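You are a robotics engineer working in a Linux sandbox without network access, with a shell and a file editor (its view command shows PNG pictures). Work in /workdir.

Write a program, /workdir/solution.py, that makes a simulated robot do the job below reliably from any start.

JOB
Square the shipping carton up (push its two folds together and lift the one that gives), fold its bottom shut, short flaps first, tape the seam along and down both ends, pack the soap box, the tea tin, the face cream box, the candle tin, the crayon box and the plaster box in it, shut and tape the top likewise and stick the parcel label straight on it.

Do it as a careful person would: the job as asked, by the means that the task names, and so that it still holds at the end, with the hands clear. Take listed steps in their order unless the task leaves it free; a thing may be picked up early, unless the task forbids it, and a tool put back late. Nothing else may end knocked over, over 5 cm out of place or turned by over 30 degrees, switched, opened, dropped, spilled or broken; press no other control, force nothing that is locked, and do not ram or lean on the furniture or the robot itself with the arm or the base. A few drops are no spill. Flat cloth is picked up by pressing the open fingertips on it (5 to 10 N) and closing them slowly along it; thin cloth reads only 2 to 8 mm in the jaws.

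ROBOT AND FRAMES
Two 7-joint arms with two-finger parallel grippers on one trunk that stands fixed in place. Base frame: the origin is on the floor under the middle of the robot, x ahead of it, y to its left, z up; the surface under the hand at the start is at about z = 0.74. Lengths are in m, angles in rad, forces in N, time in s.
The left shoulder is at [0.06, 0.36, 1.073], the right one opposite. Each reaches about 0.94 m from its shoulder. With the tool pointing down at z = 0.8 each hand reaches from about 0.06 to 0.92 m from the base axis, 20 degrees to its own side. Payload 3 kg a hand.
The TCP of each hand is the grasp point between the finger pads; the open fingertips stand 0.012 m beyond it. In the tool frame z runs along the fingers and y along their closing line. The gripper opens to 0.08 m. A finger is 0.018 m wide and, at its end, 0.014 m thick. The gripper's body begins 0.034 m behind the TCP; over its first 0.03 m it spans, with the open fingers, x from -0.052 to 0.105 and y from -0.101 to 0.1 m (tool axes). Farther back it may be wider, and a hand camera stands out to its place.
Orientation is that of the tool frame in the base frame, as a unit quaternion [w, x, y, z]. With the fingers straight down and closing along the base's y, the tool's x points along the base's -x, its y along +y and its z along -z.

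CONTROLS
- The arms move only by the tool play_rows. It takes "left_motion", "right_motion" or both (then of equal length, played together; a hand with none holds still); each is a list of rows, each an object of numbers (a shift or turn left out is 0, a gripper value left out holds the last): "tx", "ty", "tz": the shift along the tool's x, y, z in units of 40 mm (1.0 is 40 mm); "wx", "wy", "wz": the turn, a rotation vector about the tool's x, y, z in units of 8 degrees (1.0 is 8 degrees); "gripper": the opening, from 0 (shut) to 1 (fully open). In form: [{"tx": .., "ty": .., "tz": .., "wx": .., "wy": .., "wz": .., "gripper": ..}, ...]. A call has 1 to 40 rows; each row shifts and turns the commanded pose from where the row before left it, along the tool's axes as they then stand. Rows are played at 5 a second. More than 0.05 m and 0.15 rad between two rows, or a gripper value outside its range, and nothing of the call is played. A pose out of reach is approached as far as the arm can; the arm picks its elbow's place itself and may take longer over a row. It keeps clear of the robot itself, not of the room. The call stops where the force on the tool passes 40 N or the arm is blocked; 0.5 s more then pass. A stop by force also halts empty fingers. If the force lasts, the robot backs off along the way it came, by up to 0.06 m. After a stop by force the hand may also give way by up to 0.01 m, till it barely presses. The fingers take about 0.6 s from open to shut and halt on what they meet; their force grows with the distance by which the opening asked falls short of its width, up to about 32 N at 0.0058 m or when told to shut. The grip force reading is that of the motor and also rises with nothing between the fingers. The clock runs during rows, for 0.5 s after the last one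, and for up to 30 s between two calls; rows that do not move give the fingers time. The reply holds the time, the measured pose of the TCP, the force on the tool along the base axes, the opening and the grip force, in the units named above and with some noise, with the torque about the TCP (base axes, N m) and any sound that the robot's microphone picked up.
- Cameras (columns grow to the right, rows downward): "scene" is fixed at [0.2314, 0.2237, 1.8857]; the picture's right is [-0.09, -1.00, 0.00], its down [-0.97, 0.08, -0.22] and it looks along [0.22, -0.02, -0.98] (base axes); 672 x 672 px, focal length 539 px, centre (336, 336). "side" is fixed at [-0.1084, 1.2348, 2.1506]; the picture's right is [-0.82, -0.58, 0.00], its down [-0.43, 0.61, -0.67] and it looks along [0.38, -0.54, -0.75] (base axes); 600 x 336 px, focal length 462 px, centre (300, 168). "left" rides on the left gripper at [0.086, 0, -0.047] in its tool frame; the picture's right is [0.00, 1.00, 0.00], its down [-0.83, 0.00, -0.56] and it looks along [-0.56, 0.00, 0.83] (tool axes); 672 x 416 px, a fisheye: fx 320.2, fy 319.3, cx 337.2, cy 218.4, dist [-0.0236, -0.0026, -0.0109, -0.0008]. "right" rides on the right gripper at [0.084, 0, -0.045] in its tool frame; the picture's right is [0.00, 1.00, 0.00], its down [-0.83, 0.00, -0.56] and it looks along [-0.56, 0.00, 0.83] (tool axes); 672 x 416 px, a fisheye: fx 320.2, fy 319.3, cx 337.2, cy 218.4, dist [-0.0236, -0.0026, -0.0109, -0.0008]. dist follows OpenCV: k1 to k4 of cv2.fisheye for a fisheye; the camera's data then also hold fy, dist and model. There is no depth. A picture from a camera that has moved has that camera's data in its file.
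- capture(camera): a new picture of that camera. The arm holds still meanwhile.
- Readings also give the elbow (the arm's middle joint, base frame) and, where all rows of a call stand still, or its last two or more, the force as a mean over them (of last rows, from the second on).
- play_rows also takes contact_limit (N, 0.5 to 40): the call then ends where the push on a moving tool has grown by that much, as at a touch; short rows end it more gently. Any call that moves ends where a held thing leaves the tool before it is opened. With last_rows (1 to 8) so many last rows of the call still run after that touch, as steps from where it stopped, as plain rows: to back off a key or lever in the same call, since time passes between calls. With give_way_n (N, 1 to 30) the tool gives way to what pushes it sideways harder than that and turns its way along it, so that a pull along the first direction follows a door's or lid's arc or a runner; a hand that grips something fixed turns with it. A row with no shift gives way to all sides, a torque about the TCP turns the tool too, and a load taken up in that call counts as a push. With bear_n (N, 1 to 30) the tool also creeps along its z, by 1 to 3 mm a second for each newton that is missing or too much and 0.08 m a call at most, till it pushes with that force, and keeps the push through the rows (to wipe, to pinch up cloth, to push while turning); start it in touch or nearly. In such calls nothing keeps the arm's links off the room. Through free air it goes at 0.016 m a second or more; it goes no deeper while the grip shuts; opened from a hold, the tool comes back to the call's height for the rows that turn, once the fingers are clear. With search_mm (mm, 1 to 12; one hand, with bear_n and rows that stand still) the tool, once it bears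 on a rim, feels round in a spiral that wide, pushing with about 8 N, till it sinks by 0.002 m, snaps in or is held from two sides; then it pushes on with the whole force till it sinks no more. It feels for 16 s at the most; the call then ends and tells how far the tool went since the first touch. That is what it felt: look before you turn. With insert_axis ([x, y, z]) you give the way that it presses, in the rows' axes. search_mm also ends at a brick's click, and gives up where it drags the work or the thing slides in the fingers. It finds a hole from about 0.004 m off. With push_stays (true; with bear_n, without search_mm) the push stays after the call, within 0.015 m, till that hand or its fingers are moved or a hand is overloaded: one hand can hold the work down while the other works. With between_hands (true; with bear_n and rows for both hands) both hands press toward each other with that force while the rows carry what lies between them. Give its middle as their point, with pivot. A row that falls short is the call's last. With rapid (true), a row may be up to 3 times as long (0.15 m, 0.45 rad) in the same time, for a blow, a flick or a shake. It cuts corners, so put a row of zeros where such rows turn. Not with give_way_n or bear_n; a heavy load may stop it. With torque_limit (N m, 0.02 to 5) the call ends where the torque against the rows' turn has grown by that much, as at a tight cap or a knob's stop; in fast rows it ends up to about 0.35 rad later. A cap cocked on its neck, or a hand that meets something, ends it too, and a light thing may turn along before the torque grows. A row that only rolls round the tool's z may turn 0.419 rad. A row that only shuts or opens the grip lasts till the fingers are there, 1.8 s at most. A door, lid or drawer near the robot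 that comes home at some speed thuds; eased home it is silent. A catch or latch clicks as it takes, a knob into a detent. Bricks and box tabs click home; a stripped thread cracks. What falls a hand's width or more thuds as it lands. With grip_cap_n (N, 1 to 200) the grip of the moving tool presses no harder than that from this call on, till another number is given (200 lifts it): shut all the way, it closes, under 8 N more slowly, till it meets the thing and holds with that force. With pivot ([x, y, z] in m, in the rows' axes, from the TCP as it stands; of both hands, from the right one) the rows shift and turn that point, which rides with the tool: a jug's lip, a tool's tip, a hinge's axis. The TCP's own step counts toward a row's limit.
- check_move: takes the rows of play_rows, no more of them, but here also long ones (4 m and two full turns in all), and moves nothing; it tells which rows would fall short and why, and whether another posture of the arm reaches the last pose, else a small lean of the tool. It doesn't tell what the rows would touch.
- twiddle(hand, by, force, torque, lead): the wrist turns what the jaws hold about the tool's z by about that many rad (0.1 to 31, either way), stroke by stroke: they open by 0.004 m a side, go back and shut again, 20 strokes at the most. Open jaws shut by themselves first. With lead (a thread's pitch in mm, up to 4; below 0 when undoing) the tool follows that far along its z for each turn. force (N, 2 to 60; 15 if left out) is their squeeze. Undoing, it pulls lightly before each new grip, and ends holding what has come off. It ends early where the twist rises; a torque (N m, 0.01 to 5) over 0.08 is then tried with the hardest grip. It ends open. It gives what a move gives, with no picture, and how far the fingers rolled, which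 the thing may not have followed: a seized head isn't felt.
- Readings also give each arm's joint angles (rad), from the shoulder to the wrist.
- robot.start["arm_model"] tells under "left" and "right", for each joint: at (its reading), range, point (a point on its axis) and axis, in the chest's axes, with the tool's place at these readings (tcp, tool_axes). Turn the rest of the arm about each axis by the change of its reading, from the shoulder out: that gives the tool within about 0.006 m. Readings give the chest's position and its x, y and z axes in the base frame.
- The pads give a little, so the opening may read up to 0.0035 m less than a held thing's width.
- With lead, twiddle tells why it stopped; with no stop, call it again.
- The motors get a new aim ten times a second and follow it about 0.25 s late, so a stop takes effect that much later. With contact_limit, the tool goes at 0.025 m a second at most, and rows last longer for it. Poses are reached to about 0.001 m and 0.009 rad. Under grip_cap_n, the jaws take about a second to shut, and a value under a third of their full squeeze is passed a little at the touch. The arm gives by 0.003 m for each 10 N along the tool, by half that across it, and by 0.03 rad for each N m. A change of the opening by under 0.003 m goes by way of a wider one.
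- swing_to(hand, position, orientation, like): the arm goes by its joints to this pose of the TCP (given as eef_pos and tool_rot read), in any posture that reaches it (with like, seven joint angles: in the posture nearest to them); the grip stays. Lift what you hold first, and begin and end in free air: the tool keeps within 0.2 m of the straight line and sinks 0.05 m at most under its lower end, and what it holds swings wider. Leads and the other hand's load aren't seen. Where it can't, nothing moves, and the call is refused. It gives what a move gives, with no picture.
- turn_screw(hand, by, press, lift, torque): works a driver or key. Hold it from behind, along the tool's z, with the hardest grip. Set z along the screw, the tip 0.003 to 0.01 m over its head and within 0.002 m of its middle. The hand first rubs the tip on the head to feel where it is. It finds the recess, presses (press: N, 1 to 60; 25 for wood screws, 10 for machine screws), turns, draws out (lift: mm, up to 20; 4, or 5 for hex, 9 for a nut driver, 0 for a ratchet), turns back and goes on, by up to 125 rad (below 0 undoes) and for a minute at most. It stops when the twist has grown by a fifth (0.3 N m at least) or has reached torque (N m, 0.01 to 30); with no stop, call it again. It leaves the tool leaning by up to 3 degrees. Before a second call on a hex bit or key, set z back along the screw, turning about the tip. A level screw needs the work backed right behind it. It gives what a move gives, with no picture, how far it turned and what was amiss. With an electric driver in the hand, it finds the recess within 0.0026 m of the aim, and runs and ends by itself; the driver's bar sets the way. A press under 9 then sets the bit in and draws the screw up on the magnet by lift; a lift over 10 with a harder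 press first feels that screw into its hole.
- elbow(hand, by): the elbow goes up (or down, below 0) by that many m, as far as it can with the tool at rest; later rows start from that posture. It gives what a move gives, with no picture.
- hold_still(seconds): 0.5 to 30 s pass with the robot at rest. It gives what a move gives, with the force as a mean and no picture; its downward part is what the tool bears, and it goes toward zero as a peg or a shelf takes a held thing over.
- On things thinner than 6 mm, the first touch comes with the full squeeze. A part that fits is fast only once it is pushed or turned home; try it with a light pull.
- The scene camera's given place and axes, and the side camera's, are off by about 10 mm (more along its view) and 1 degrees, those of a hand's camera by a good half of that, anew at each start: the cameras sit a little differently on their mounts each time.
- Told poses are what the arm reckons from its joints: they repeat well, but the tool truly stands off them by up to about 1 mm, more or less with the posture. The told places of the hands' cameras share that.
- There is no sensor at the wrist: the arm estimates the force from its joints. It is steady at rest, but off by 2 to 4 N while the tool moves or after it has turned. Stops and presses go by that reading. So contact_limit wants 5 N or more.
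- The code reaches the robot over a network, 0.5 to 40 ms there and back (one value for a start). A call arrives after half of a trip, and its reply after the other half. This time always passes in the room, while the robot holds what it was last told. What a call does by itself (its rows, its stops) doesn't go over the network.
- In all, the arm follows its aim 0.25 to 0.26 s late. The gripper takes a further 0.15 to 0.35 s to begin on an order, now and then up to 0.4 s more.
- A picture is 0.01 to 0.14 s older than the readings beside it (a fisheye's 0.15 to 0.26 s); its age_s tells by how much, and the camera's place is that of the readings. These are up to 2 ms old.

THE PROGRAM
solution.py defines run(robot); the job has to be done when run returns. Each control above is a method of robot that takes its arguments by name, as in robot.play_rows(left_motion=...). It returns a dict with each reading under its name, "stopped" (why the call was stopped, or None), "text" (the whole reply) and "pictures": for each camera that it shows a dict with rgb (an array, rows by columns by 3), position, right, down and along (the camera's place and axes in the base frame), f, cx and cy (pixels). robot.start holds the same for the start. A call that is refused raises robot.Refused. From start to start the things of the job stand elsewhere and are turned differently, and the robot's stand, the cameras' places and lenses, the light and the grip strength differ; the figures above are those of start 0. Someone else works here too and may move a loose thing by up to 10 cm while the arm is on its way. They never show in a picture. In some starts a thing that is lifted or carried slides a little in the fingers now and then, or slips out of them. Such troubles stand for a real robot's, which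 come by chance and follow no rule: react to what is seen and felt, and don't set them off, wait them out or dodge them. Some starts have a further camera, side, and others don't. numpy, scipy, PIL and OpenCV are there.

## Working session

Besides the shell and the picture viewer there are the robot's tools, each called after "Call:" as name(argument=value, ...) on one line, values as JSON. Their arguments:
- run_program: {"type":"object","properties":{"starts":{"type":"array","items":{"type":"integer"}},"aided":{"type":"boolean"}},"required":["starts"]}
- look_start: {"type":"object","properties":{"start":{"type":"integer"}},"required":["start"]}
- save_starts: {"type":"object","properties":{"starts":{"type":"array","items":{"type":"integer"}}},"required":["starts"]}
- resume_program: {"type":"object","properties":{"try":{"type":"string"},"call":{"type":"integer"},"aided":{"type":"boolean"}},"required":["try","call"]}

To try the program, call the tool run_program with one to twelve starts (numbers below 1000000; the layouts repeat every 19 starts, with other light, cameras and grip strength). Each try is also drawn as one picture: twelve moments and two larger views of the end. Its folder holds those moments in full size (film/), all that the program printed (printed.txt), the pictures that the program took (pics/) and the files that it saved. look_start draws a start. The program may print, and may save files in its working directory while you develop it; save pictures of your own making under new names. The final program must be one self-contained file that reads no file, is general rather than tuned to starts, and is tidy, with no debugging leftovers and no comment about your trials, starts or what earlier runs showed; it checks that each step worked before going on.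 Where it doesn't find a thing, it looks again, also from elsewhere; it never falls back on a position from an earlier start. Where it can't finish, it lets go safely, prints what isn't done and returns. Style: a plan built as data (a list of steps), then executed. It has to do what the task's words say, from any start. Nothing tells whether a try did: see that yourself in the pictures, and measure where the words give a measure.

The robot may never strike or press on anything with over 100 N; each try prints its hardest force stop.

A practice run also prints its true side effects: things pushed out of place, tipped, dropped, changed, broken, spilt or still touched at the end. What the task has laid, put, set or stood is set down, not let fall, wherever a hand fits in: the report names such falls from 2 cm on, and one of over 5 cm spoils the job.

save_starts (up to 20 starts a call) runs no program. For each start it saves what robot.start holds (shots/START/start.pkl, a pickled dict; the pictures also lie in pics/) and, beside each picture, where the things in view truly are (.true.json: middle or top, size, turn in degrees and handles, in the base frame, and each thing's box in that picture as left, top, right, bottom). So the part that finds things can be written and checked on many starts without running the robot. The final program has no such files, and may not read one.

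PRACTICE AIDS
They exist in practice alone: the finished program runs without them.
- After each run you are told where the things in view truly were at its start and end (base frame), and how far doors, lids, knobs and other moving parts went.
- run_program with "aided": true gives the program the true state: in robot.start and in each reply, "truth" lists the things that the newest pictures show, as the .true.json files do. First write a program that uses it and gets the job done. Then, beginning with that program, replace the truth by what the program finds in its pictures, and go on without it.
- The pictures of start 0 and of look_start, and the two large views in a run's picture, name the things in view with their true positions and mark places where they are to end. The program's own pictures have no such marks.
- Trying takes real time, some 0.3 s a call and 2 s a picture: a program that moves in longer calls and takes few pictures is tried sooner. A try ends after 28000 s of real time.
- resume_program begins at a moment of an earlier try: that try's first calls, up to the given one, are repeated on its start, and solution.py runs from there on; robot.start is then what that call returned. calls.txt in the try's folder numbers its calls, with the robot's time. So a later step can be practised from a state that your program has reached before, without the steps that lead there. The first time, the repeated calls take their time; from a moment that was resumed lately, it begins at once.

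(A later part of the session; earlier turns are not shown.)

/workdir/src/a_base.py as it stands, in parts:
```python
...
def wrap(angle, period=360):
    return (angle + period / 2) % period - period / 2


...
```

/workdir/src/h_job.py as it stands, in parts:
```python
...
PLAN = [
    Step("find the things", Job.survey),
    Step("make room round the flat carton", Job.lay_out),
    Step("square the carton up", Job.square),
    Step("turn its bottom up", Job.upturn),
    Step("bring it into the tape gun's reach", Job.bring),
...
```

```bash
cd /workdir; cat src/h_job.py
```

```text
# ---------------------------------------------------------------------------- the job

# Where the left and right hand look over the table from: x, y, z, yaw, pitch, roll.
ROUND = (((0.42, 0.45, 1.12, 0, 0, 0), (0.42, -0.12, 1.12, 0, 0, 0)),
         ((0.50, 0.50, 1.08, 0, 40, 0), (0.52, 0.05, 1.08, 0, 32, 0)),
         ((0.50, 0.62, 1.08, -20, 15, -30), (0.50, -0.10, 1.10, -45, 10, -25)),
         ((0.50, 0.32, 1.10, 45, 10, 25), (0.52, -0.28, 1.06, 0, 40, 0)),
         ((0.52, 0.20, 1.10, -30, 25, 0), (0.45, -0.20, 1.10, 30, 15, 15)))
SQUEEZE = 0.0085


def hands_at(*poses):
    return np.concatenate([placed(tool, hand_balls()) for tool in poses])


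def border_balls(corners):
    return np.pad(outline(corners, 0.025)[:, 0], ((0, 0), (0, 1)))


class Job:
    """The steps of the job, and what is known of the things."""

    def __init__(self, robot):
        self.rig = Rig(robot)
        self.eyes = Eyes(self.rig)
        self.table = self.tray = self.leaflet = self.gun = self.label = self.flat = self.carton = None

    # ------------------------------------------------------------------------ looking

    def look_round(self):
        views = []
        for stations in ROUND:
            self.rig.reach(*(shift(x, y, z) @ turn(X, roll) @ turn(Z, yaw) @ turn(Y, pitch) @ DOWN
                             for x, y, z, yaw, pitch, roll in stations))
            views += self.eyes.snap()
        return views

    def survey(self):
        views = self.look_round()
        self.eyes.calibrate(views)
        top = TopView(views, TABLE + 0.005)
        self.table, self.tray, self.leaflet = find_table(top), find_tray(top), find_leaflet(top)
        self.gun, self.label, self.flat = find_gun(views), find_label(views, FEEDER_TOP), find_flat(views)[0]
        self.rig.room = {**furniture(self.table), "tray": tray_boxes(self.tray), "gun": gun_boxes(self.gun),
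                         "leaflet": leaflet_boxes(self.leaflet), "feeder": feeder_boxes(self.label),
                         "items": item_boxes(find_items(views, self.tray))}

    def expect(self, carton):
        self.carton, self.rig.room["carton"] = carton, carton.boxes()

    def watch(self, hand, distance=0.36):
        return look_pose(apply(self.carton.frame, (0, 0, -0.03)), -60 if hand == "left" else 60, 45, distance)

    def see_carton(self):
        self.rig.reach(*map(self.watch, HANDS))
        self.expect(find_carton(self.eyes.snap(), self.carton))
        return self.carton

    # ------------------------------------------------------------------------ choosing places

    def free_spot(self, balls, near, yaws, inset, extra=lambda spot: 0):
        """A frame on the table, close to the given one, at which the balls are clear of everything."""
        edge, others = self.table[0, 3], self.rig.boxes(but=("table", "carton", "shelf", "stand"))
        places = np.array(list(itertools.product(max(edge + inset, 0.45) + np.arange(0, 0.13, 0.01),
                                                 near[1, 3] + np.arange(-0.2, 0.201, 0.01), [TABLE], [0])))
        spots = []
        for yaw in yaws:
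            gaps = clearance(placed(turn(Z, yaw), balls) + places[:, None], others)
            costs = (norm(places[:, :2] - near[:2, 3], axis=1) + abs(wrap(yaw - yaw_of(near))) / 400
                     + 15 * np.maximum(0.008 - gaps, 0) + 2 * np.maximum(0.025 - gaps, 0))
            spots += [(costs[k], level(*places[k, :3], yaw)) for k in np.argsort(costs)[:5]]
        return min(spots, key=lambda spot: spot[0] + extra(spot[1]))[1]

    def work_spot(self):
        """Where the right arm can run the tape gun over the carton from end to end."""
        shoulder, others = self.rig.arms["right"].shoulder, self.rig.boxes(but=("table", "carton", "stand"))
        walls = border_balls(oblong(-0.125, -0.09, 0.125, 0.09, 0.015))
        hand = hands_at(*lifted(TAPE_TRACK[:12], UPRIGHT_RIM - TABLE))

        def cost(spot):
            return (abs(norm(spot[:2, 3] - shoulder[:2]) - 0.635) + abs(spot[1, 3] - 0.06) / 3
                    + 2 * max(self.table[0, 3] + 0.115 - spot[0, 3], 0)
                    + 10 * max(0.01 - clearance(placed(spot, hand), self.rig.room["leaflet"]), 0)
                    + 10 * max(0.045 - clearance(placed(spot, walls), others), 0))

        return min((level(*shoulder[:2], TABLE, bearing) @ shift(distance) @ turn(Z, -47)
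                    for distance in (0.62, 0.635, 0.65) for bearing in range(28, 62)), key=cost)

    # ------------------------------------------------------------------------ setting the carton up

    def see_flat(self):
        self.flat = find_flat_near(self.eyes.snap(), self.flat)
        return self.flat

    def lay_out(self):
        """Slides the flat carton to where both hands have room at its folds."""
        rig = self.rig
        border = border_balls(oblong(-0.122, -0.138, 0.292, 0.138, 0.01))
        needed = np.concatenate([border, hands_at(stop_pose(-0.01), raise_pose(2, 0, -0.01))])
        middle = shift(WIDTH / 2)

        def scraping(spot):
            way = [placed(between(self.flat @ middle, spot, share) @ inv(middle), border) for share in sweep(0, 1, 0.1)]
            gaps = clearance(np.array(way), rig.boxes(but=("table", "carton", "stand")))
            overhang = self.table[0, 3] - apply(spot, (-0.205, -0.07, 0))[0]
            return 15 * max(min(gaps[0], 0.012) - gaps.min(), overhang, 0) + (yaw_of(spot) + 90) ** 2 / 4000

        spot = self.free_spot(placed(inv(middle), needed), self.flat @ middle, range(-110, -64, 5), 0.12, scraping)
        grip = fingertip((0, 0, FLAT_TOP), turn(Z, 45) @ DOWN)
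        rig.reach(lifted(self.flat @ middle @ grip, 0.2), lifted(spot @ inv(middle) @ raise_pose(2, 0), 0.3) @ shift(0, -0.1))
        start = self.see_flat() @ middle @ grip
        rig.reach(left=[lifted(start, 0.01), start, spot @ grip], jaws={"left": OPEN})
        rig.go(left=lifted(start, -0.008), speed=0.04)
        rig.go(left=lifted(spot @ grip, -0.008), speed=0.08, spin=25)
        rig.rise("left")
        self.flat = spot @ inv(middle)

    def square(self):
        """Pushes the folds together, lifts the right one, and bends the creases past square."""
        rig = self.rig
        rig.reach(self.flat @ shift(0.03, 0, 0.22) @ stop_pose(0), self.flat @ shift(-0.02, -0.05, 0.22) @ raise_pose(2, 0),
                  jaws={"left": 0.03, "right": OPEN})
        flat = self.see_flat()

        def arc(start, end):
            return [flat @ raise_pose(a, np.interp(a, (20, 80, 92), (0.007, 0.0104, 0.0135))) for a in sweep(start, end, 5)]

        left, right = flat @ stop_pose(-0.01), flat @ raise_pose(2, 0.0005, -0.01)
        rig.reach([lifted(left, 0.03), left], [lifted(right, 0.03), right, *arc(8, 135)])
        rig.go(left, right, speed=0.08)
        rig.go(flat @ stop_pose(0.008), flat @ raise_pose(2, 0.0005), speed=0.025)
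        rig.go(right=[flat @ raise_pose(a, 0.0005) for a in (5, 8, 12, 16, 20, 25, 30, 35, 40)], speed=0.04)
        rig.wait(1)
        rig.go(right=[flat @ raise_pose(*a) for a in ((30, 0.001, -0.002), (20, 0.003, -0.008), (12, 0.007, -0.012))]
               + arc(12, 90), speed=0.08)
        rig.go(left=[flat @ shift(-x, 0, z) @ stop_pose(0) for x, z in ((0.02, 0.02), (0.05, 0.1), (0.06, 0.21))])
        rig.go(right=arc(95, 135), speed=0.08)
        rig.wait(4)
        rig.go(right=arc(130, 85) + [flat @ shift(0.02, 0, 0.05) @ raise_pose(85, 0)], speed=0.12)
        self.expect(Carton(flat @ shift(0.0475, -HEIGHT / 2, LONG.hinge + CARD / 2) @ turn(X, 90), 0, (0,) * 4, (0,) * 4))
        if abs(self.see_carton().skew) > 12:
            raise Trouble("the carton is not square")

    def tumble(self, start, end, half, first, last):
        """Both hands squeeze the carton, lift it, and roll it by swinging from the first angle to the last.

        start and end are level frames midway between the hands, with x toward the right hand.
        """
        rig = self.rig

        def hands(*stations):
            return {hand: [frame @ squeeze_pose(side, half + gap, angle) for frame, gap, angle in stations]
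                    for hand, side in zip(HANDS, (-1, 1))}

        high = [lifted(frame, TABLE + 0.21 - frame[2, 3]) for frame in (start, end)]
        carry = [(between(*high, share), -SQUEEZE, first + (last - first) * share) for share in sweep(0, 1, 1 / 12)]
        rig.reach(**hands((lifted(start, 0.04), 0.04, first), (start, 0, first), *carry, (end, 0.02, last)),
                  jaws=dict.fromkeys(HANDS, 0.03))
        rig.go(**hands((start, 0.012, first)), speed=0.15)
        rig.go(**hands((start, -SQUEEZE, first)), speed=0.03)
        rig.go(**hands(*carry, (lifted(end, 0.012), -SQUEEZE, last)), speed=0.2)
        rig.go(**hands((end, -SQUEEZE, last), (end, 0.006, last)), speed=0.04)
        rig.go(**hands((lifted(end, 0.01), 0.025, last), (lifted(end, 0.06), 0.05, last)))
        self.expect(self.carton._replace(frame=end @ turn(X, last - first) @ inv(start) @ self.carton.frame))

    def tumbling_spot(self, half, *grips):
        """Room to turn the carton, and for the hands at these heights and angles."""
        hands = [shift(z=z) @ squeeze_pose(side, half + 0.02, angle) for z, angle in grips for side in (-1, 1)]
        return self.free_spot(np.concatenate([hands_at(*hands), beads((0, 0, 0.01), (0, 0, 0.27), 0.15)]),
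                              level(*self.work_spot()[:3, 3], -90), range(-105, -69, 5), 0.11)

    def upturn(self):
        """Stands the carton on its top flaps."""
        half, height = LENGTH / 2 + CARD, LONG.length + HEIGHT / 2 + 0.001
        start = level(*apply(self.carton.frame, (0, 0, -HEIGHT / 2)), yaw_of(self.carton.frame))
        self.tumble(start, lifted(self.tumbling_spot(half, (height, -60)), height), half, 30, -60)
        self.see_carton()

    def bring(self):
        """Draws the carton to the work spot by its right flap."""
        rig, spot = self.rig, self.work_spot()
        for _ in range(4):
            frame = self.carton.frame
            goal = lifted(spot, frame[2, 3] - TABLE)
            distance, angle = apart(frame, goal)
            if distance < 0.012 and angle < 3:
                return
            point = flap_point(LONG, -1, self.carton.upper[2], 0.07)
            path = rig.easiest("right", [[between(frame, goal, share) @ pose(point) @ axes(-Z, way * X)
                                          for share in sweep(0, 1, 8 / max(angle, 8))] for way in (-1, 1)])
            rig.reach(right=[lifted(path[0], 0.04), *path], jaws={"right": 0.04})
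            rig.go(right=path[0], speed=0.12)
            rig.jaws("right", 0)
            rig.go(right=[lifted(tool, 0.004) for tool in path], speed=0.1)
            rig.jaws("right", 0.04)
            rig.rise("right")
            self.expect(self.carton._replace(frame=goal))
            self.see_carton()
        raise Trouble("the carton does not follow to the work spot")

    def turn_upright(self):
        """Two quarter turns, end over end."""
        half, on_end, upright = WIDTH / 2 + CARD, LENGTH / 2 + CARD + 0.001, 0.075
        spot = self.tumbling_spot(half, (on_end + 0.015, -62), (upright, 28))
        self.tumble(self.carton.frame @ shift(z=-0.04) @ turn(Z, -90), lifted(spot, on_end), half, -60, 30)
        frame = self.see_carton().frame
        start = level(*apply(frame, (0.015, 0, -upright)), yaw_of(frame @ turn(Z, -90)))
        self.tumble(start, lifted(spot, upright + CARD), half, -62, 28)
        self.expect(Carton(self.carton.frame @ shift(z=-HEIGHT) @ turn(Y, 180), 0, (0,) * 4, (90,) * 4))
        self.see_carton()

    # ------------------------------------------------------------------------ flaps

    def bend(self, flaps, angle):
        """Creases a pair of flaps to this angle, from which they spring about half way back."""
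        rig, carton, inward, paths = self.rig, self.carton, angle > 0, {}
        far_hand = "right" if flaps is SHORT and apply(carton.frame, 0.2 * X)[1] < 0.03 else "left"
        upper = list(carton.upper)
        for hand in HANDS:
            side = 1 if hand == far_hand else -1
            k = flaps.first + (side > 0)
            arc = [carton.frame @ bend_pose(hand, flaps, side, a, inward)
                   for a in np.linspace(upper[k], angle, abs(angle) // 12 + 4)]
            beside = pose(carton.frame[:3, :3] @ flaps.out * side * (0.016 if inward else -0.012)) @ arc[0]
            back = arc[:len(arc) // 2 - 2:-1][::2]
            paths[hand] = [lifted(beside, 0.045), beside, *arc], [*back, lifted(back[-1], 0.08)]
            upper[k] = (upper[k] + angle) / 2
        rig.reach(**{hand: there for hand, (there, _) in paths.items()}, jaws=dict.fromkeys(HANDS, OPEN))
        rig.go(**{hand: there[1:] for hand, (there, _) in paths.items()}, speed=0.12)
        rig.wait(1)
        rig.go(**{hand: back[1:] for hand, (_, back) in paths.items()}, speed=0.15)
        self.expect(carton._replace(upper=upper))
        self.see_carton()

    def fold_short(self, angle):
        self.bend(SHORT, angle)
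        if min(self.carton.upper[:2]) < 45:
            raise Trouble("a short flap is still open")

    def fold_long(self):
        """Pins the short flaps and folds the long ones over them; the left hand stays on these."""
        rig, frame = self.rig, self.carton.frame
        right, left = self.carton.upper[2:]
        pin = frame @ pin_pose()
        push = [frame @ push_pose(angle) for angle in sweep(right, 45, 8)]
        ready = push[0] @ shift(z=-0.018)
        flatten = [frame @ push_pose(angle) for angle in (52, 60, 70, 80, 92)]
        rig.reach([frame @ shift(0, -0.01, 0.11) @ pin_pose(), pin], [ready @ shift(z=-0.03), *push, *flatten],
                  jaws={"left": OPEN, "right": 0})
        rig.go([frame @ shift(0, -0.01, 0.03) @ pin_pose(), pin], ready, speed=0.1)
        rig.go(right=push, speed=0.08)
        rig.go(left=[frame @ shift(0, y, z) @ pin_pose() for y, z in ((0.01, 0.03), (0.03, 0.12))])
        rig.go(right=flatten, speed=0.08)
        self.expect(self.carton._replace(upper=(90, 90, 90, left)))
        hold = [frame @ hold_pose(angle) for angle in sweep(left, 90, 10)]
        beside = hold[0] @ shift(0, 0.015)
        rig.reach(left=[lifted(beside, 0.05), *hold], jaws={"left": 0.06})
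        rig.go(left=[beside, *hold], speed=0.1)
        rig.go(left=lifted(hold[-1], -0.005), speed=0.03)
        rig.go(right=frame @ shift(0.01, -0.05, 0.07) @ push_pose(92))
        self.expect(self.carton._replace(upper=(90,) * 4))
        rig.reach(right=self.watch("right"))
        self.expect(find_carton(self.eyes.snap(), self.carton))

    # ------------------------------------------------------------------------ taping

    def take_gun(self):
        rig = self.rig
        rig.reach(right=self.gun @ shift(0.03, 0, 0.17) @ GUN_GRIP, jaws={"right": 0.045})
        self.gun = find_gun_near(self.eyes.snap("right"), self.gun)
        grip = self.gun @ GUN_GRIP
        rig.reach(right=[lifted(grip, 0.07), grip])
        rig.go(right=lifted(grip, 0.004), speed=0.12)
        rig.go(right=grip, speed=0.03)
        if not 0.017 < rig.jaws("right", 0) < 0.026:
            raise Trouble("the tape gun is not in the hand")
        rig.room["gun"], rig.load["right"] = [], placed(inv(GUN_GRIP), GUN_BALLS)
        rig.rise("right", by=0.08)

    def tape(self):
        """Runs the gun up the far end, along the seam and down the near end, and cuts the tape there."""
        rig, frame = self.rig, self.carton.frame
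        rig.reach(right=frame @ TAPE_TRACK)
        rig.go(right=frame @ TAPE_APPROACH, speed=0.1)
        rig.heard.clear()
        rig.go(right=frame @ TAPE_CLIMB, speed=0.04)
        rig.go(right=frame @ TAPE_FAR_HALF, speed=0.07)
        brace = frame @ brace_pose()
        rig.rise("left", by=0.03, speed=0.1)
        rig.reach(left=[lifted(brace, 0.03), brace], jaws={"left": OPEN})
        rig.go(left=lifted(brace, -0.004), speed=0.06)
        rig.go(right=frame @ TAPE_NEAR_HALF, speed=0.15)
        rig.go(right=frame @ TAPE_DESCENT, speed=0.05)
        rig.go(right=frame @ TAPE_CUT, speed=0.06, spin=18)
        rig.go(right=frame @ TAPE_LEAVE, speed=0.15)
        rig.go(left=frame @ shift(0, 0.06, 0.08) @ brace_pose())
        if "rip" not in rig.heard or "snap" not in rig.heard:
            raise Trouble("the tape was not heard to run and part")

    def return_gun(self):
        rig, grip = self.rig, self.gun @ GUN_GRIP
        rig.reach(right=[lifted(grip, 0.06), grip])
        rig.go(right=lifted(grip, 0.015), speed=0.12)
        rig.go(right=lifted(grip, 0.001), speed=0.04)
        rig.jaws("right", 0.045)
        rig.room["gun"], rig.load["right"] = gun_boxes(self.gun), np.zeros((0, 4))
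        rig.rise("right", by=0.08)
        self.see_carton()

    # ------------------------------------------------------------------------ packing

    def grips(self, item, place):
        """The ways to take an item that lies at place, so that it will stand level in the carton."""
        height, off = (item.size[2] - 0.008, -0.008) if item.side > 0 else (max(item.size[2] - 0.009, 0.015), 0.008)
        facing = pose(rotation=item_pose(item, 0, 0)[:3, :3])
        turns = range(0, 360, 15) if item.round else range(0, 360, 90) if item.side > 0 else (90, 270)
        away = np.cross(unit((place[:3, 3] - self.rig.arms["left"].shoulder) * (1, 1, 0)), Z)
        for lean in (0, 6, 12):
            for angle in turns:
                grip = place @ turn(Z, angle) @ shift(0, off, height) @ facing
                yield lean, pose(grip[:3, 3], turn(away, lean)[:3, :3] @ grip[:3, :3])

    def pack(self, item):
        rig, (length, width, height) = self.rig, item.size
        rig.reach(look_pose(self.tray[:3, 3], -20, 64, 0.27), self.watch("right", 0.46))
        views = self.eyes.snap()
        places = find_items(views[:1], self.tray)
        frame = self.carton.frame
        rig.room["items"] = item_boxes({each: place for each, place in places.items() if each is not item})
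        others = rig.boxes(but=("tray", "table"))
        opening = width + 0.014
        choices = list(self.grips(item, places[item]))
        costs = [lean / 150 + 20 * max(0.002 - clearance(placed(grip, hand_balls(opening)), others), 0) for lean, grip in choices]
        over, grip = rig.easiest("left", [[lifted(grip, 0.06), grip] for _, grip in choices], costs)
        rig.reach(left=[over, grip], jaws={"left": opening})
        rig.go(left=grip, speed=0.1)
        if abs(rig.jaws("left", 0) - width) > 0.006:
            raise Trouble(f"the {item.name} is not in the hand")
        rig.load["left"] = placed(inv(grip) @ places[item], np.array(beads((width / 2 - length / 2, 0, height / 2), (length / 2 - width / 2, 0, height / 2), 0.03)))
        rig.go(left=over)
        level_z, row = grip[2, 3] - places[item][2, 3], item.row
        down = [frame @ item_pose(item, x, z) for x, z in ((0, 0.19), (0, level_z + 0.03), (0.012 * row, level_z + 0.012))]
        push = [frame @ item_pose(item, x * row, height + z, lean * row)
                for x, z, lean in ((0.008, 0.024, 0), (-0.036, 0.024, 24), (-0.036, 0.004, 24), (0.006, 0.002, 0))]
        rig.reach(left=down + push)
        rig.go(left=down, speed=0.15)
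        rig.go(left=lifted(down[-1], -0.014), speed=0.04)
        rig.jaws("left", width + 0.012)
        rig.load["left"] = np.zeros((0, 4))
        if row:
            rig.go(left=push[0], speed=0.1)
            rig.go(left=push[1], speed=0.1, jaws={"left": 0})
            rig.go(left=push[2:], speed=0.08)
            rig.jaws("left", OPEN)
        rig.go(left=[frame @ item_pose(item, 0, height + 0.025), down[0]], jaws={"left": width + 0.012})

    # ------------------------------------------------------------------------ labelling

    def stick_label(self):
        rig, frame = self.rig, self.carton.frame
        pinch = shift(-0.042) @ turn(Y, 50) @ shift(-0.013) @ axes(X, Y)
        rig.reach(right=look_pose(self.label[:3, 3], -45, 64, 0.22), jaws={"right": 0.036})
        self.label = find_label_near(self.eyes.snap("right"), self.label)
        grip = self.label @ pinch
        back = self.label @ shift(-0.04) @ pinch
        rig.reach(right=[lifted(back, 0.06), back, grip])
        rig.go(right=back)
        rig.go(right=grip, speed=0.08)
        rig.jaws("right", 0)
        rig.go(right=self.label @ shift(-0.07, 0, 0.07) @ pinch, speed=0.06)
        rig.load["right"] = np.array(beads((0, 0, 0.03), (0, 0, 0.09), 0.04))
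        rig.rise("right")
        goal = frame @ shift(0, -0.045, CARD / 2)
        lay = [goal @ shift(0, 0, z) @ pinch for z in (0.14, 0.09, 0.018)]
        press = goal @ fingertip((0.04, 0, 0), turn(Y, 25) @ axes(-Z, X))
        rig.reach(right=lay)
        rig.go(right=lay[1:], speed=0.08)
        self.eyes.snap()
        rig.reach(left=[lifted(press, 0.06), press], jaws={"left": 0.02})
        rig.go(left=lifted(press, 0.001), speed=0.06)
        rig.jaws("right", 0.006)
        rig.go(right=[goal @ shift(-0.03, 0, 0.03) @ pinch, goal @ shift(-0.08, 0, 0.1) @ pinch], speed=0.06)
        rig.load["right"] = np.zeros((0, 4))
        rig.reach(right=self.watch("right", 0.42))
        rig.go(left=goal @ fingertip((-0.05, 0, -0.003), axes(-Z, X)), speed=0.06)
        rig.rise("left")
        self.see_carton()


Step = namedtuple("Step", "title action arguments", defaults=[()])


def shutting(part, depth):
    return [Step(f"fold the {part}'s short flaps", Job.fold_short, (depth,)),
            Step(f"fold the {part}'s long flaps", Job.fold_long),
            Step("take the tape gun", Job.take_gun),
            Step(f"tape the {part}", Job.tape),
            Step("put the tape gun back", Job.return_gun)]


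PLAN = [
    Step("find the things", Job.survey),
    Step("make room round the flat carton", Job.lay_out),
    Step("square the carton up", Job.square),
    Step("turn its bottom up", Job.upturn),
    Step("bring it into the tape gun's reach", Job.bring),
    *shutting("bottom", 128),
    Step("turn the carton upright", Job.turn_upright),
    Step("bring it into the tape gun's reach", Job.bring),
    Step("spread the top's short flaps", Job.bend, (SHORT, -24)),
    Step("spread the top's long flaps", Job.bend, (LONG, -60)),
    *(Step(f"pack the {item.name}", Job.pack, (item,)) for item in ITEMS),
    Step("set the top's long flaps upright", Job.bend, (LONG, 5)),
    *shutting("top", 120),
    Step("stick the label on", Job.stick_label),
]
```

```bash
cd /workdir
cat > .gitignore <<'EOF'
runs
shots
pics
start0
__pycache__
EOF
git add -A >/dev/null; git commit -qm "whole nominal plan" ; ./build dev/wrap.py dev/aid.py dev/exe.py
```

```text
1617 solution.py
bash: git: command not found
bash: git: command not found
```

Call:
run_program(starts=[6,12,3,0], aided=true)

```text
start 6: the program ran to its end; ended at 131 s after 85 calls; force stops 1, the hardest at 40 N; side effects: parcel left bottom is still touched; parcel right bottom is still touched; picture: runs/033_start6/film.png
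truly, at the start (base frame, m): shipping carton middle [0.483, 0.16, 0.742], turned -90.0 degrees; soap box middle [0.446, 0.473, 0.758], turned 41.0 degrees; shipping carton inside top [0.438, 0.16, 0.828], turned -90.0 degrees; tea tin middle [0.525, 0.534, 0.765], turned 58.0 degrees; face cream box middle [0.604, 0.595, 0.765], turned 34.0 degrees; candle tin middle [0.498, 0.405, 0.761], turned 3.0 degrees; crayon box middle [0.577, 0.466, 0.754], turned 36.0 degrees; plaster box middle [0.656, 0.527, 0.757], turned 42.0 degrees; parcel label middle [0.532, -0.38, 0.815], turned -90.0 degrees; shipping carton back wall middle [0.483, -0.01, 0.752], turned to 178.0 degrees (shut 90.0, open 0.0); picking tray middle [0.551, 0.5, 0.747], turned 38.0 degrees; shipping carton back bottom flap middle [0.389, -0.01, 0.752], turned to 0.0 degrees (shut 90.0, open 0.0); shipping carton back top flap middle [0.577, -0.01, 0.752], turned to 0.0 degrees (shut 90.0, open 0.0); shipping carton left wall middle [0.483, 0.195, 0.749], turned to 2.0 degrees (shut 90.0, open 0.0); shipping carton front bottom flap middle [0.389, 0.16, 0.742], turned to 0.0 degrees (shut 90.0, open 0.0); shipping carton front top flap middle [0.577, 0.16, 0.742], turned to 0.0 degrees (shut 90.0, open 0.0)
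truly, at the end (base frame, m): shipping carton middle [0.432, 0.069, 0.876], turned 7.0 degrees; soap box middle [0.446, 0.473, 0.758], turned 41.0 degrees; shipping carton inside top [0.422, 0.155, 0.921], turned 7.0 degrees; tea tin middle [0.525, 0.534, 0.765], turned 58.0 degrees; face cream box middle [0.604, 0.595, 0.765], turned 34.0 degrees; candle tin middle [0.498, 0.405, 0.761], turned 3.0 degrees; crayon box middle [0.577, 0.466, 0.754], turned 36.0 degrees; plaster box middle [0.656, 0.527, 0.757], turned 42.0 degrees; parcel label middle [0.532, -0.38, 0.815], turned -90.0 degrees; shipping carton left bottom flap middle [0.347, 0.144, 0.932], turned to 78.6 degrees (shut 90.0, open 0.0); shipping carton right bottom flap middle [0.504, 0.167, 0.932], turned to 78.2 degrees (shut 90.0, open 0.0); shipping carton left wall middle [0.305, 0.141, 0.876], turned to 87.3 degrees (shut 90.0, open 0.0); shipping carton right wall middle [0.547, 0.17, 0.876], turned to 87.3 degrees (shut 90.0, open 0.0); shipping carton front bottom flap middle [0.432, 0.066, 0.97], turned to -4.3 degrees (shut 90.0, open 0.0); shipping carton back bottom flap middle [0.419, 0.244, 0.97], turned to -2.7 degrees (shut 90.0, open 0.0); shipping carton left top flap middle [0.305, 0.141, 0.787], turned to -0.0 degrees (shut 90.0, open 0.0)
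truly, parts that move: shipping carton back wall turns from 90 (shut) to 0 (open) degrees: 178 at the start, 45 to 178 on the way, 102.2 at the end; shipping carton back bottom flap turns from 90 (shut) to 0 (open) degrees: 0 at the start, -2.7 to 0 on the way, -2.7 at the end; shipping carton back top flap turns from 90 (shut) to 0 (open) degrees: 0 at the start, 0 to 0 on the way, 0 at the end; shipping carton left wall turns from 90 (shut) to 0 (open) degrees: 2 at the start, 2 to 135.1 on the way, 87.3 at the end; shipping carton front bottom flap turns from 90 (shut) to 0 (open) degrees: 0 at the start, -4.3 to 0.3 on the way, -4.3 at the end; shipping carton front top flap turns from 90 (shut) to 0 (open) degrees: 0 at the start, 0 to 0.1 on the way, 0.1 at the end; shipping carton left top flap turns from 90 (shut) to 0 (open) degrees: 0 at the start, 0 to 0 on the way, -0 at the end; shipping carton left bottom flap turns from 90 (shut) to 0 (open) degrees: 0 at the start, 0 to 78.9 on the way, 78.6 at the end
failed at 5 fold the bottom's short flaps short of its aim")
<run_path>.Trouble: stopped in row 15 (left hand): the force on the tool passed its limit at 40 N (the readings are from after the stop); the commanded pose is now the measured one

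start 12: the program ran to its end; ended at 45 s after 37 calls; force stops 1, the hardest at 40 N; side effects: none; picture: runs/033_start12/film.png
truly, at the start (base frame, m): shipping carton middle [0.573, 0.151, 0.742], turned -93.0 degrees; soap box middle [0.839, 0.378, 0.758], turned 170.0 degrees; shipping carton inside top [0.529, 0.153, 0.828], turned -93.0 degrees; tea tin middle [0.741, 0.399, 0.765], turned -173.0 degrees; face cream box middle [0.643, 0.421, 0.765], turned 163.0 degrees; candle tin middle [0.857, 0.461, 0.761], turned 132.0 degrees; crayon box middle [0.76, 0.483, 0.754], turned 165.0 degrees; plaster box middle [0.662, 0.505, 0.757], turned 171.0 degrees; parcel label middle [0.641, -0.369, 0.815], turned -101.0 degrees; shipping carton back bottom flap middle [0.47, -0.013, 0.752], turned to 0.0 degrees (shut 90.0, open 0.0); shipping carton back wall middle [0.563, -0.019, 0.752], turned to 178.0 degrees (shut 90.0, open 0.0); shipping carton left bottom flap middle [0.485, 0.191, 0.749], turned to 0.0 degrees (shut 90.0, open 0.0); shipping carton left wall middle [0.575, 0.186, 0.749], turned to 2.0 degrees (shut 90.0, open 0.0); shipping carton back top flap middle [0.657, -0.024, 0.752], turned to 0.0 degrees (shut 90.0, open 0.0); shipping carton front bottom flap middle [0.48, 0.156, 0.742], turned to 0.0 degrees (shut 90.0, open 0.0); blue tape gun middle [0.586, -0.202, 0.769], turned -9.0 degrees
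truly, at the end (base frame, m): shipping carton middle [0.558, 0.192, 0.742], turned -95.0 degrees; soap box middle [0.839, 0.378, 0.758], turned 170.0 degrees; shipping carton inside top [0.514, 0.196, 0.828], turned -95.0 degrees; tea tin middle [0.741, 0.399, 0.765], turned -173.0 degrees; face cream box middle [0.643, 0.421, 0.765], turned 163.0 degrees; candle tin middle [0.857, 0.461, 0.761], turned 132.0 degrees; crayon box middle [0.76, 0.483, 0.754], turned 165.0 degrees; plaster box middle [0.662, 0.505, 0.757], turned 171.0 degrees; parcel label middle [0.641, -0.369, 0.815], turned -101.0 degrees; shipping carton back wall middle [0.544, 0.023, 0.752], turned to 178.0 degrees (shut 90.0, open 0.0); shipping carton left wall middle [0.561, 0.227, 0.749], turned to 2.0 degrees (shut 90.0, open 0.0); shipping carton back bottom flap middle [0.451, 0.03, 0.752], turned to 0.0 degrees (shut 90.0, open 0.0); shipping carton back top flap middle [0.638, 0.015, 0.752], turned to 0.0 degrees (shut 90.0, open 0.0); shipping carton left bottom flap middle [0.471, 0.234, 0.749], turned to 0.0 degrees (shut 90.0, open 0.0); shipping carton left top flap middle [0.651, 0.22, 0.749], turned to 0.0 degrees (shut 90.0, open 0.0); blue tape gun middle [0.586, -0.202, 0.769], turned -9.0 degrees
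truly, parts that move: shipping carton back bottom flap turns from 90 (shut) to 0 (open) degrees: 0 at the start, 0 to 0 on the way, 0 at the end; shipping carton back wall turns from 90 (shut) to 0 (open) degrees: 178 at the start, 178 to 178 on the way, 178 at the end; shipping carton left bottom flap turns from 90 (shut) to 0 (open) degrees: 0 at the start, 0 to 0 on the way, 0 at the end; shipping carton left wall turns from 90 (shut) to 0 (open) degrees: 2 at the start, 2 to 2 on the way, 2 at the end; shipping carton back top flap turns from 90 (shut) to 0 (open) degrees: 0 at the start, 0 to 0 on the way, 0 at the end; shipping carton front bottom flap turns from 90 (shut) to 0 (open) degrees: 0 at the start, 0 to 0.1 on the way, 0.1 at the end; shipping carton front top flap turns from 90 (shut) to 0 (open) degrees: 0 at the start, 0 to 0.1 on the way, 0.1 at the end; shipping carton right wall turns from 90 (shut) to 0 (open) degrees: 2 at the start, 2 to 2 on the way, 2 at the end
failed at 2 square the carton up  short of its aim")
<run_path>.Trouble: stopped in row 2 (left hand): the force on the tool passed its limit at 40 N (the readings are from after the stop); the commanded pose is now the measured one

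start 3: the program ran to its end; ended at 47 s after 37 calls; force stops 1, the hardest at 40 N; side effects: none; picture: runs/033_start3/film.png
truly, at the start (base frame, m): shipping carton middle [0.599, 0.059, 0.742], turned -82.0 degrees; soap box middle [0.561, 0.328, 0.758], turned 59.0 degrees; shipping carton inside top [0.555, 0.053, 0.828], turned -82.0 degrees; tea tin middle [0.617, 0.41, 0.765], turned 76.0 degrees; face cream box middle [0.674, 0.493, 0.765], turned 52.0 degrees; candle tin middle [0.632, 0.279, 0.761], turned 21.0 degrees; crayon box middle [0.688, 0.362, 0.754], turned 54.0 degrees; plaster box middle [0.745, 0.445, 0.757], turned 60.0 degrees; parcel label middle [0.691, -0.48, 0.815], turned -80.0 degrees; shipping carton back bottom flap middle [0.53, -0.123, 0.752], turned to 0.0 degrees (shut 90.0, open 0.0); shipping carton front bottom flap middle [0.506, 0.046, 0.742], turned to 0.0 degrees (shut 90.0, open 0.0); shipping carton right bottom flap middle [0.539, -0.157, 0.745], turned to -0.0 degrees (shut 90.0, open 0.0); shipping carton left bottom flap middle [0.505, 0.081, 0.749], turned to 0.0 degrees (shut 90.0, open 0.0); shipping carton back wall middle [0.623, -0.109, 0.752], turned to 178.0 degrees (shut 90.0, open 0.0); shipping carton right wall middle [0.628, -0.144, 0.745], turned to 2.0 degrees (shut 90.0, open 0.0); shipping carton left wall middle [0.594, 0.094, 0.749], turned to 2.0 degrees (shut 90.0, open 0.0)
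truly, at the end (base frame, m): shipping carton middle [0.567, 0.063, 0.742], turned -85.0 degrees; soap box middle [0.561, 0.328, 0.758], turned 59.0 degrees; shipping carton inside top [0.523, 0.059, 0.828], turned -85.0 degrees; tea tin middle [0.617, 0.41, 0.765], turned 76.0 degrees; face cream box middle [0.674, 0.493, 0.765], turned 52.0 degrees; candle tin middle [0.632, 0.279, 0.761], turned 21.0 degrees; crayon box middle [0.688, 0.362, 0.754], turned 54.0 degrees; plaster box middle [0.745, 0.445, 0.757], turned 60.0 degrees; parcel label middle [0.691, -0.48, 0.815], turned -80.0 degrees; shipping carton right wall middle [0.586, -0.142, 0.745], turned to 2.0 degrees (shut 90.0, open 0.0); shipping carton back wall middle [0.583, -0.106, 0.752], turned to 178.0 degrees (shut 90.0, open 0.0); shipping carton left wall middle [0.564, 0.098, 0.749], turned to 2.0 degrees (shut 90.0, open 0.0); shipping carton right bottom flap middle [0.496, -0.149, 0.745], turned to 0.0 degrees (shut 90.0, open 0.0); shipping carton back top flap middle [0.676, -0.098, 0.752], turned to 0.0 degrees (shut 90.0, open 0.0); shipping carton back bottom flap middle [0.489, -0.115, 0.752], turned to 0.0 degrees (shut 90.0, open 0.0); blue tape gun middle [0.673, -0.297, 0.769], turned 11.0 degrees
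truly, parts that move: shipping carton back bottom flap turns from 90 (shut) to 0 (open) degrees: 0 at the start, 0 to 0 on the way, 0 at the end; shipping carton front bottom flap turns from 90 (shut) to 0 (open) degrees: 0 at the start, 0 to 0.1 on the way, 0.1 at the end; shipping carton right bottom flap turns from 90 (shut) to 0 (open) degrees: -0 at the start, -0 to -0 on the way, 0 at the end; shipping carton left bottom flap turns from 90 (shut) to 0 (open) degrees: 0 at the start, 0 to 0 on the way, 0 at the end; shipping carton back wall turns from 90 (shut) to 0 (open) degrees: 178 at the start, 178 to 178 on the way, 178 at the end; shipping carton right wall turns from 90 (shut) to 0 (open) degrees: 2 at the start, 2 to 2 on the way, 2 at the end; shipping carton left wall turns from 90 (shut) to 0 (open) degrees: 2 at the start, 2 to 2 on the way, 2 at the end; shipping carton left top flap turns from 90 (shut) to 0 (open) degrees: 0 at the start, 0 to 0 on the way, 0 at the end
failed at 2 square the carton up  short of its aim")
<run_path>.Trouble: stopped in row 2 (left hand): the force on the tool passed its limit at 40 N (the readings are from after the stop); the commanded pose is now the measured one

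start 0: the program ran to its end; ended at 49 s after 37 calls; force stops 1, the hardest at 40 N; side effects: none; picture: runs/033_start0/film.png
truly, at the start (base frame, m): soap box middle [0.54, 0.597, 0.758], turned 8.0 degrees; shipping carton inside top [0.435, 0.255, 0.828], turned -110.0 degrees; tea tin middle [0.64, 0.606, 0.765], turned 25.0 degrees; face cream box middle [0.739, 0.616, 0.765], turned 1.0 degrees; candle tin middle [0.548, 0.511, 0.761], turned -30.0 degrees; crayon box middle [0.648, 0.521, 0.754], turned 3.0 degrees; plaster box middle [0.747, 0.53, 0.757], turned 9.0 degrees; parcel label middle [0.479, -0.321, 0.815], turned -106.0 degrees; shipping carton back wall middle [0.419, 0.08, 0.752], turned to 178.0 degrees (shut 90.0, open 0.0); shipping carton back bottom flap middle [0.331, 0.111, 0.752], turned to 0.0 degrees (shut 90.0, open 0.0); shipping carton back top flap middle [0.508, 0.048, 0.752], turned to 0.0 degrees (shut 90.0, open 0.0); shipping carton left bottom flap middle [0.404, 0.303, 0.749], turned to 0.0 degrees (shut 90.0, open 0.0); blue tape gun middle [0.472, -0.166, 0.769], turned 3.0 degrees; shipping carton front bottom flap middle [0.388, 0.271, 0.742], turned to 0.0 degrees (shut 90.0, open 0.0); shipping carton front top flap middle [0.565, 0.208, 0.742], turned to 0.0 degrees (shut 90.0, open 0.0); shipping carton left wall middle [0.488, 0.273, 0.749], turned to 2.0 degrees (shut 90.0, open 0.0)
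truly, at the end (base frame, m): shipping carton middle [0.474, 0.242, 0.742], turned -108.0 degrees; soap box middle [0.54, 0.597, 0.758], turned 8.0 degrees; shipping carton inside top [0.432, 0.256, 0.828], turned -108.0 degrees; tea tin middle [0.64, 0.606, 0.765], turned 25.0 degrees; face cream box middle [0.739, 0.616, 0.765], turned 1.0 degrees; candle tin middle [0.548, 0.511, 0.761], turned -30.0 degrees; crayon box middle [0.648, 0.521, 0.754], turned 3.0 degrees; plaster box middle [0.747, 0.53, 0.757], turned 9.0 degrees; parcel label middle [0.479, -0.321, 0.815], turned -106.0 degrees; shipping carton back wall middle [0.422, 0.08, 0.752], turned to 178.0 degrees (shut 90.0, open 0.0); shipping carton left wall middle [0.485, 0.275, 0.749], turned to 2.0 degrees (shut 90.0, open 0.0); shipping carton back bottom flap middle [0.333, 0.109, 0.752], turned to 0.0 degrees (shut 90.0, open 0.0); shipping carton back top flap middle [0.512, 0.052, 0.752], turned to 0.0 degrees (shut 90.0, open 0.0); shipping carton left bottom flap middle [0.399, 0.303, 0.749], turned to 0.0 degrees (shut 90.0, open 0.0); shipping carton left top flap middle [0.571, 0.248, 0.749], turned to 0.0 degrees (shut 90.0, open 0.0); shipping carton front bottom flap middle [0.385, 0.271, 0.742], turned to 0.1 degrees (shut 90.0, open 0.0)
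truly, parts that move: shipping carton back wall turns from 90 (shut) to 0 (open) degrees: 178 at the start, 178 to 178 on the way, 178 at the end; shipping carton back bottom flap turns from 90 (shut) to 0 (open) degrees: 0 at the start, 0 to 0 on the way, 0 at the end; shipping carton back top flap turns from 90 (shut) to 0 (open) degrees: 0 at the start, 0 to 0 on the way, 0 at the end; shipping carton left bottom flap turns from 90 (shut) to 0 (open) degrees: 0 at the start, 0 to 0 on the way, 0 at the end; shipping carton front bottom flap turns from 90 (shut) to 0 (open) degrees: 0 at the start, 0 to 0.1 on the way, 0.1 at the end; shipping carton front top flap turns from 90 (shut) to 0 (open) degrees: 0 at the start, 0 to 0.1 on the way, 0.1 at the end; shipping carton left wall turns from 90 (shut) to 0 (open) degrees: 2 at the start, 2 to 2 on the way, 2 at the end; shipping carton right wall turns from 90 (shut) to 0 (open) degrees: 2 at the start, 2 to 2 on the way, 2 at the end
failed at 2 square the carton up  short of its aim")
<run_path>.Trouble: stopped in row 2 (left hand): the force on the tool passed its limit at 40 N (the readings are from after the stop); the commanded pose is now the measured one
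```

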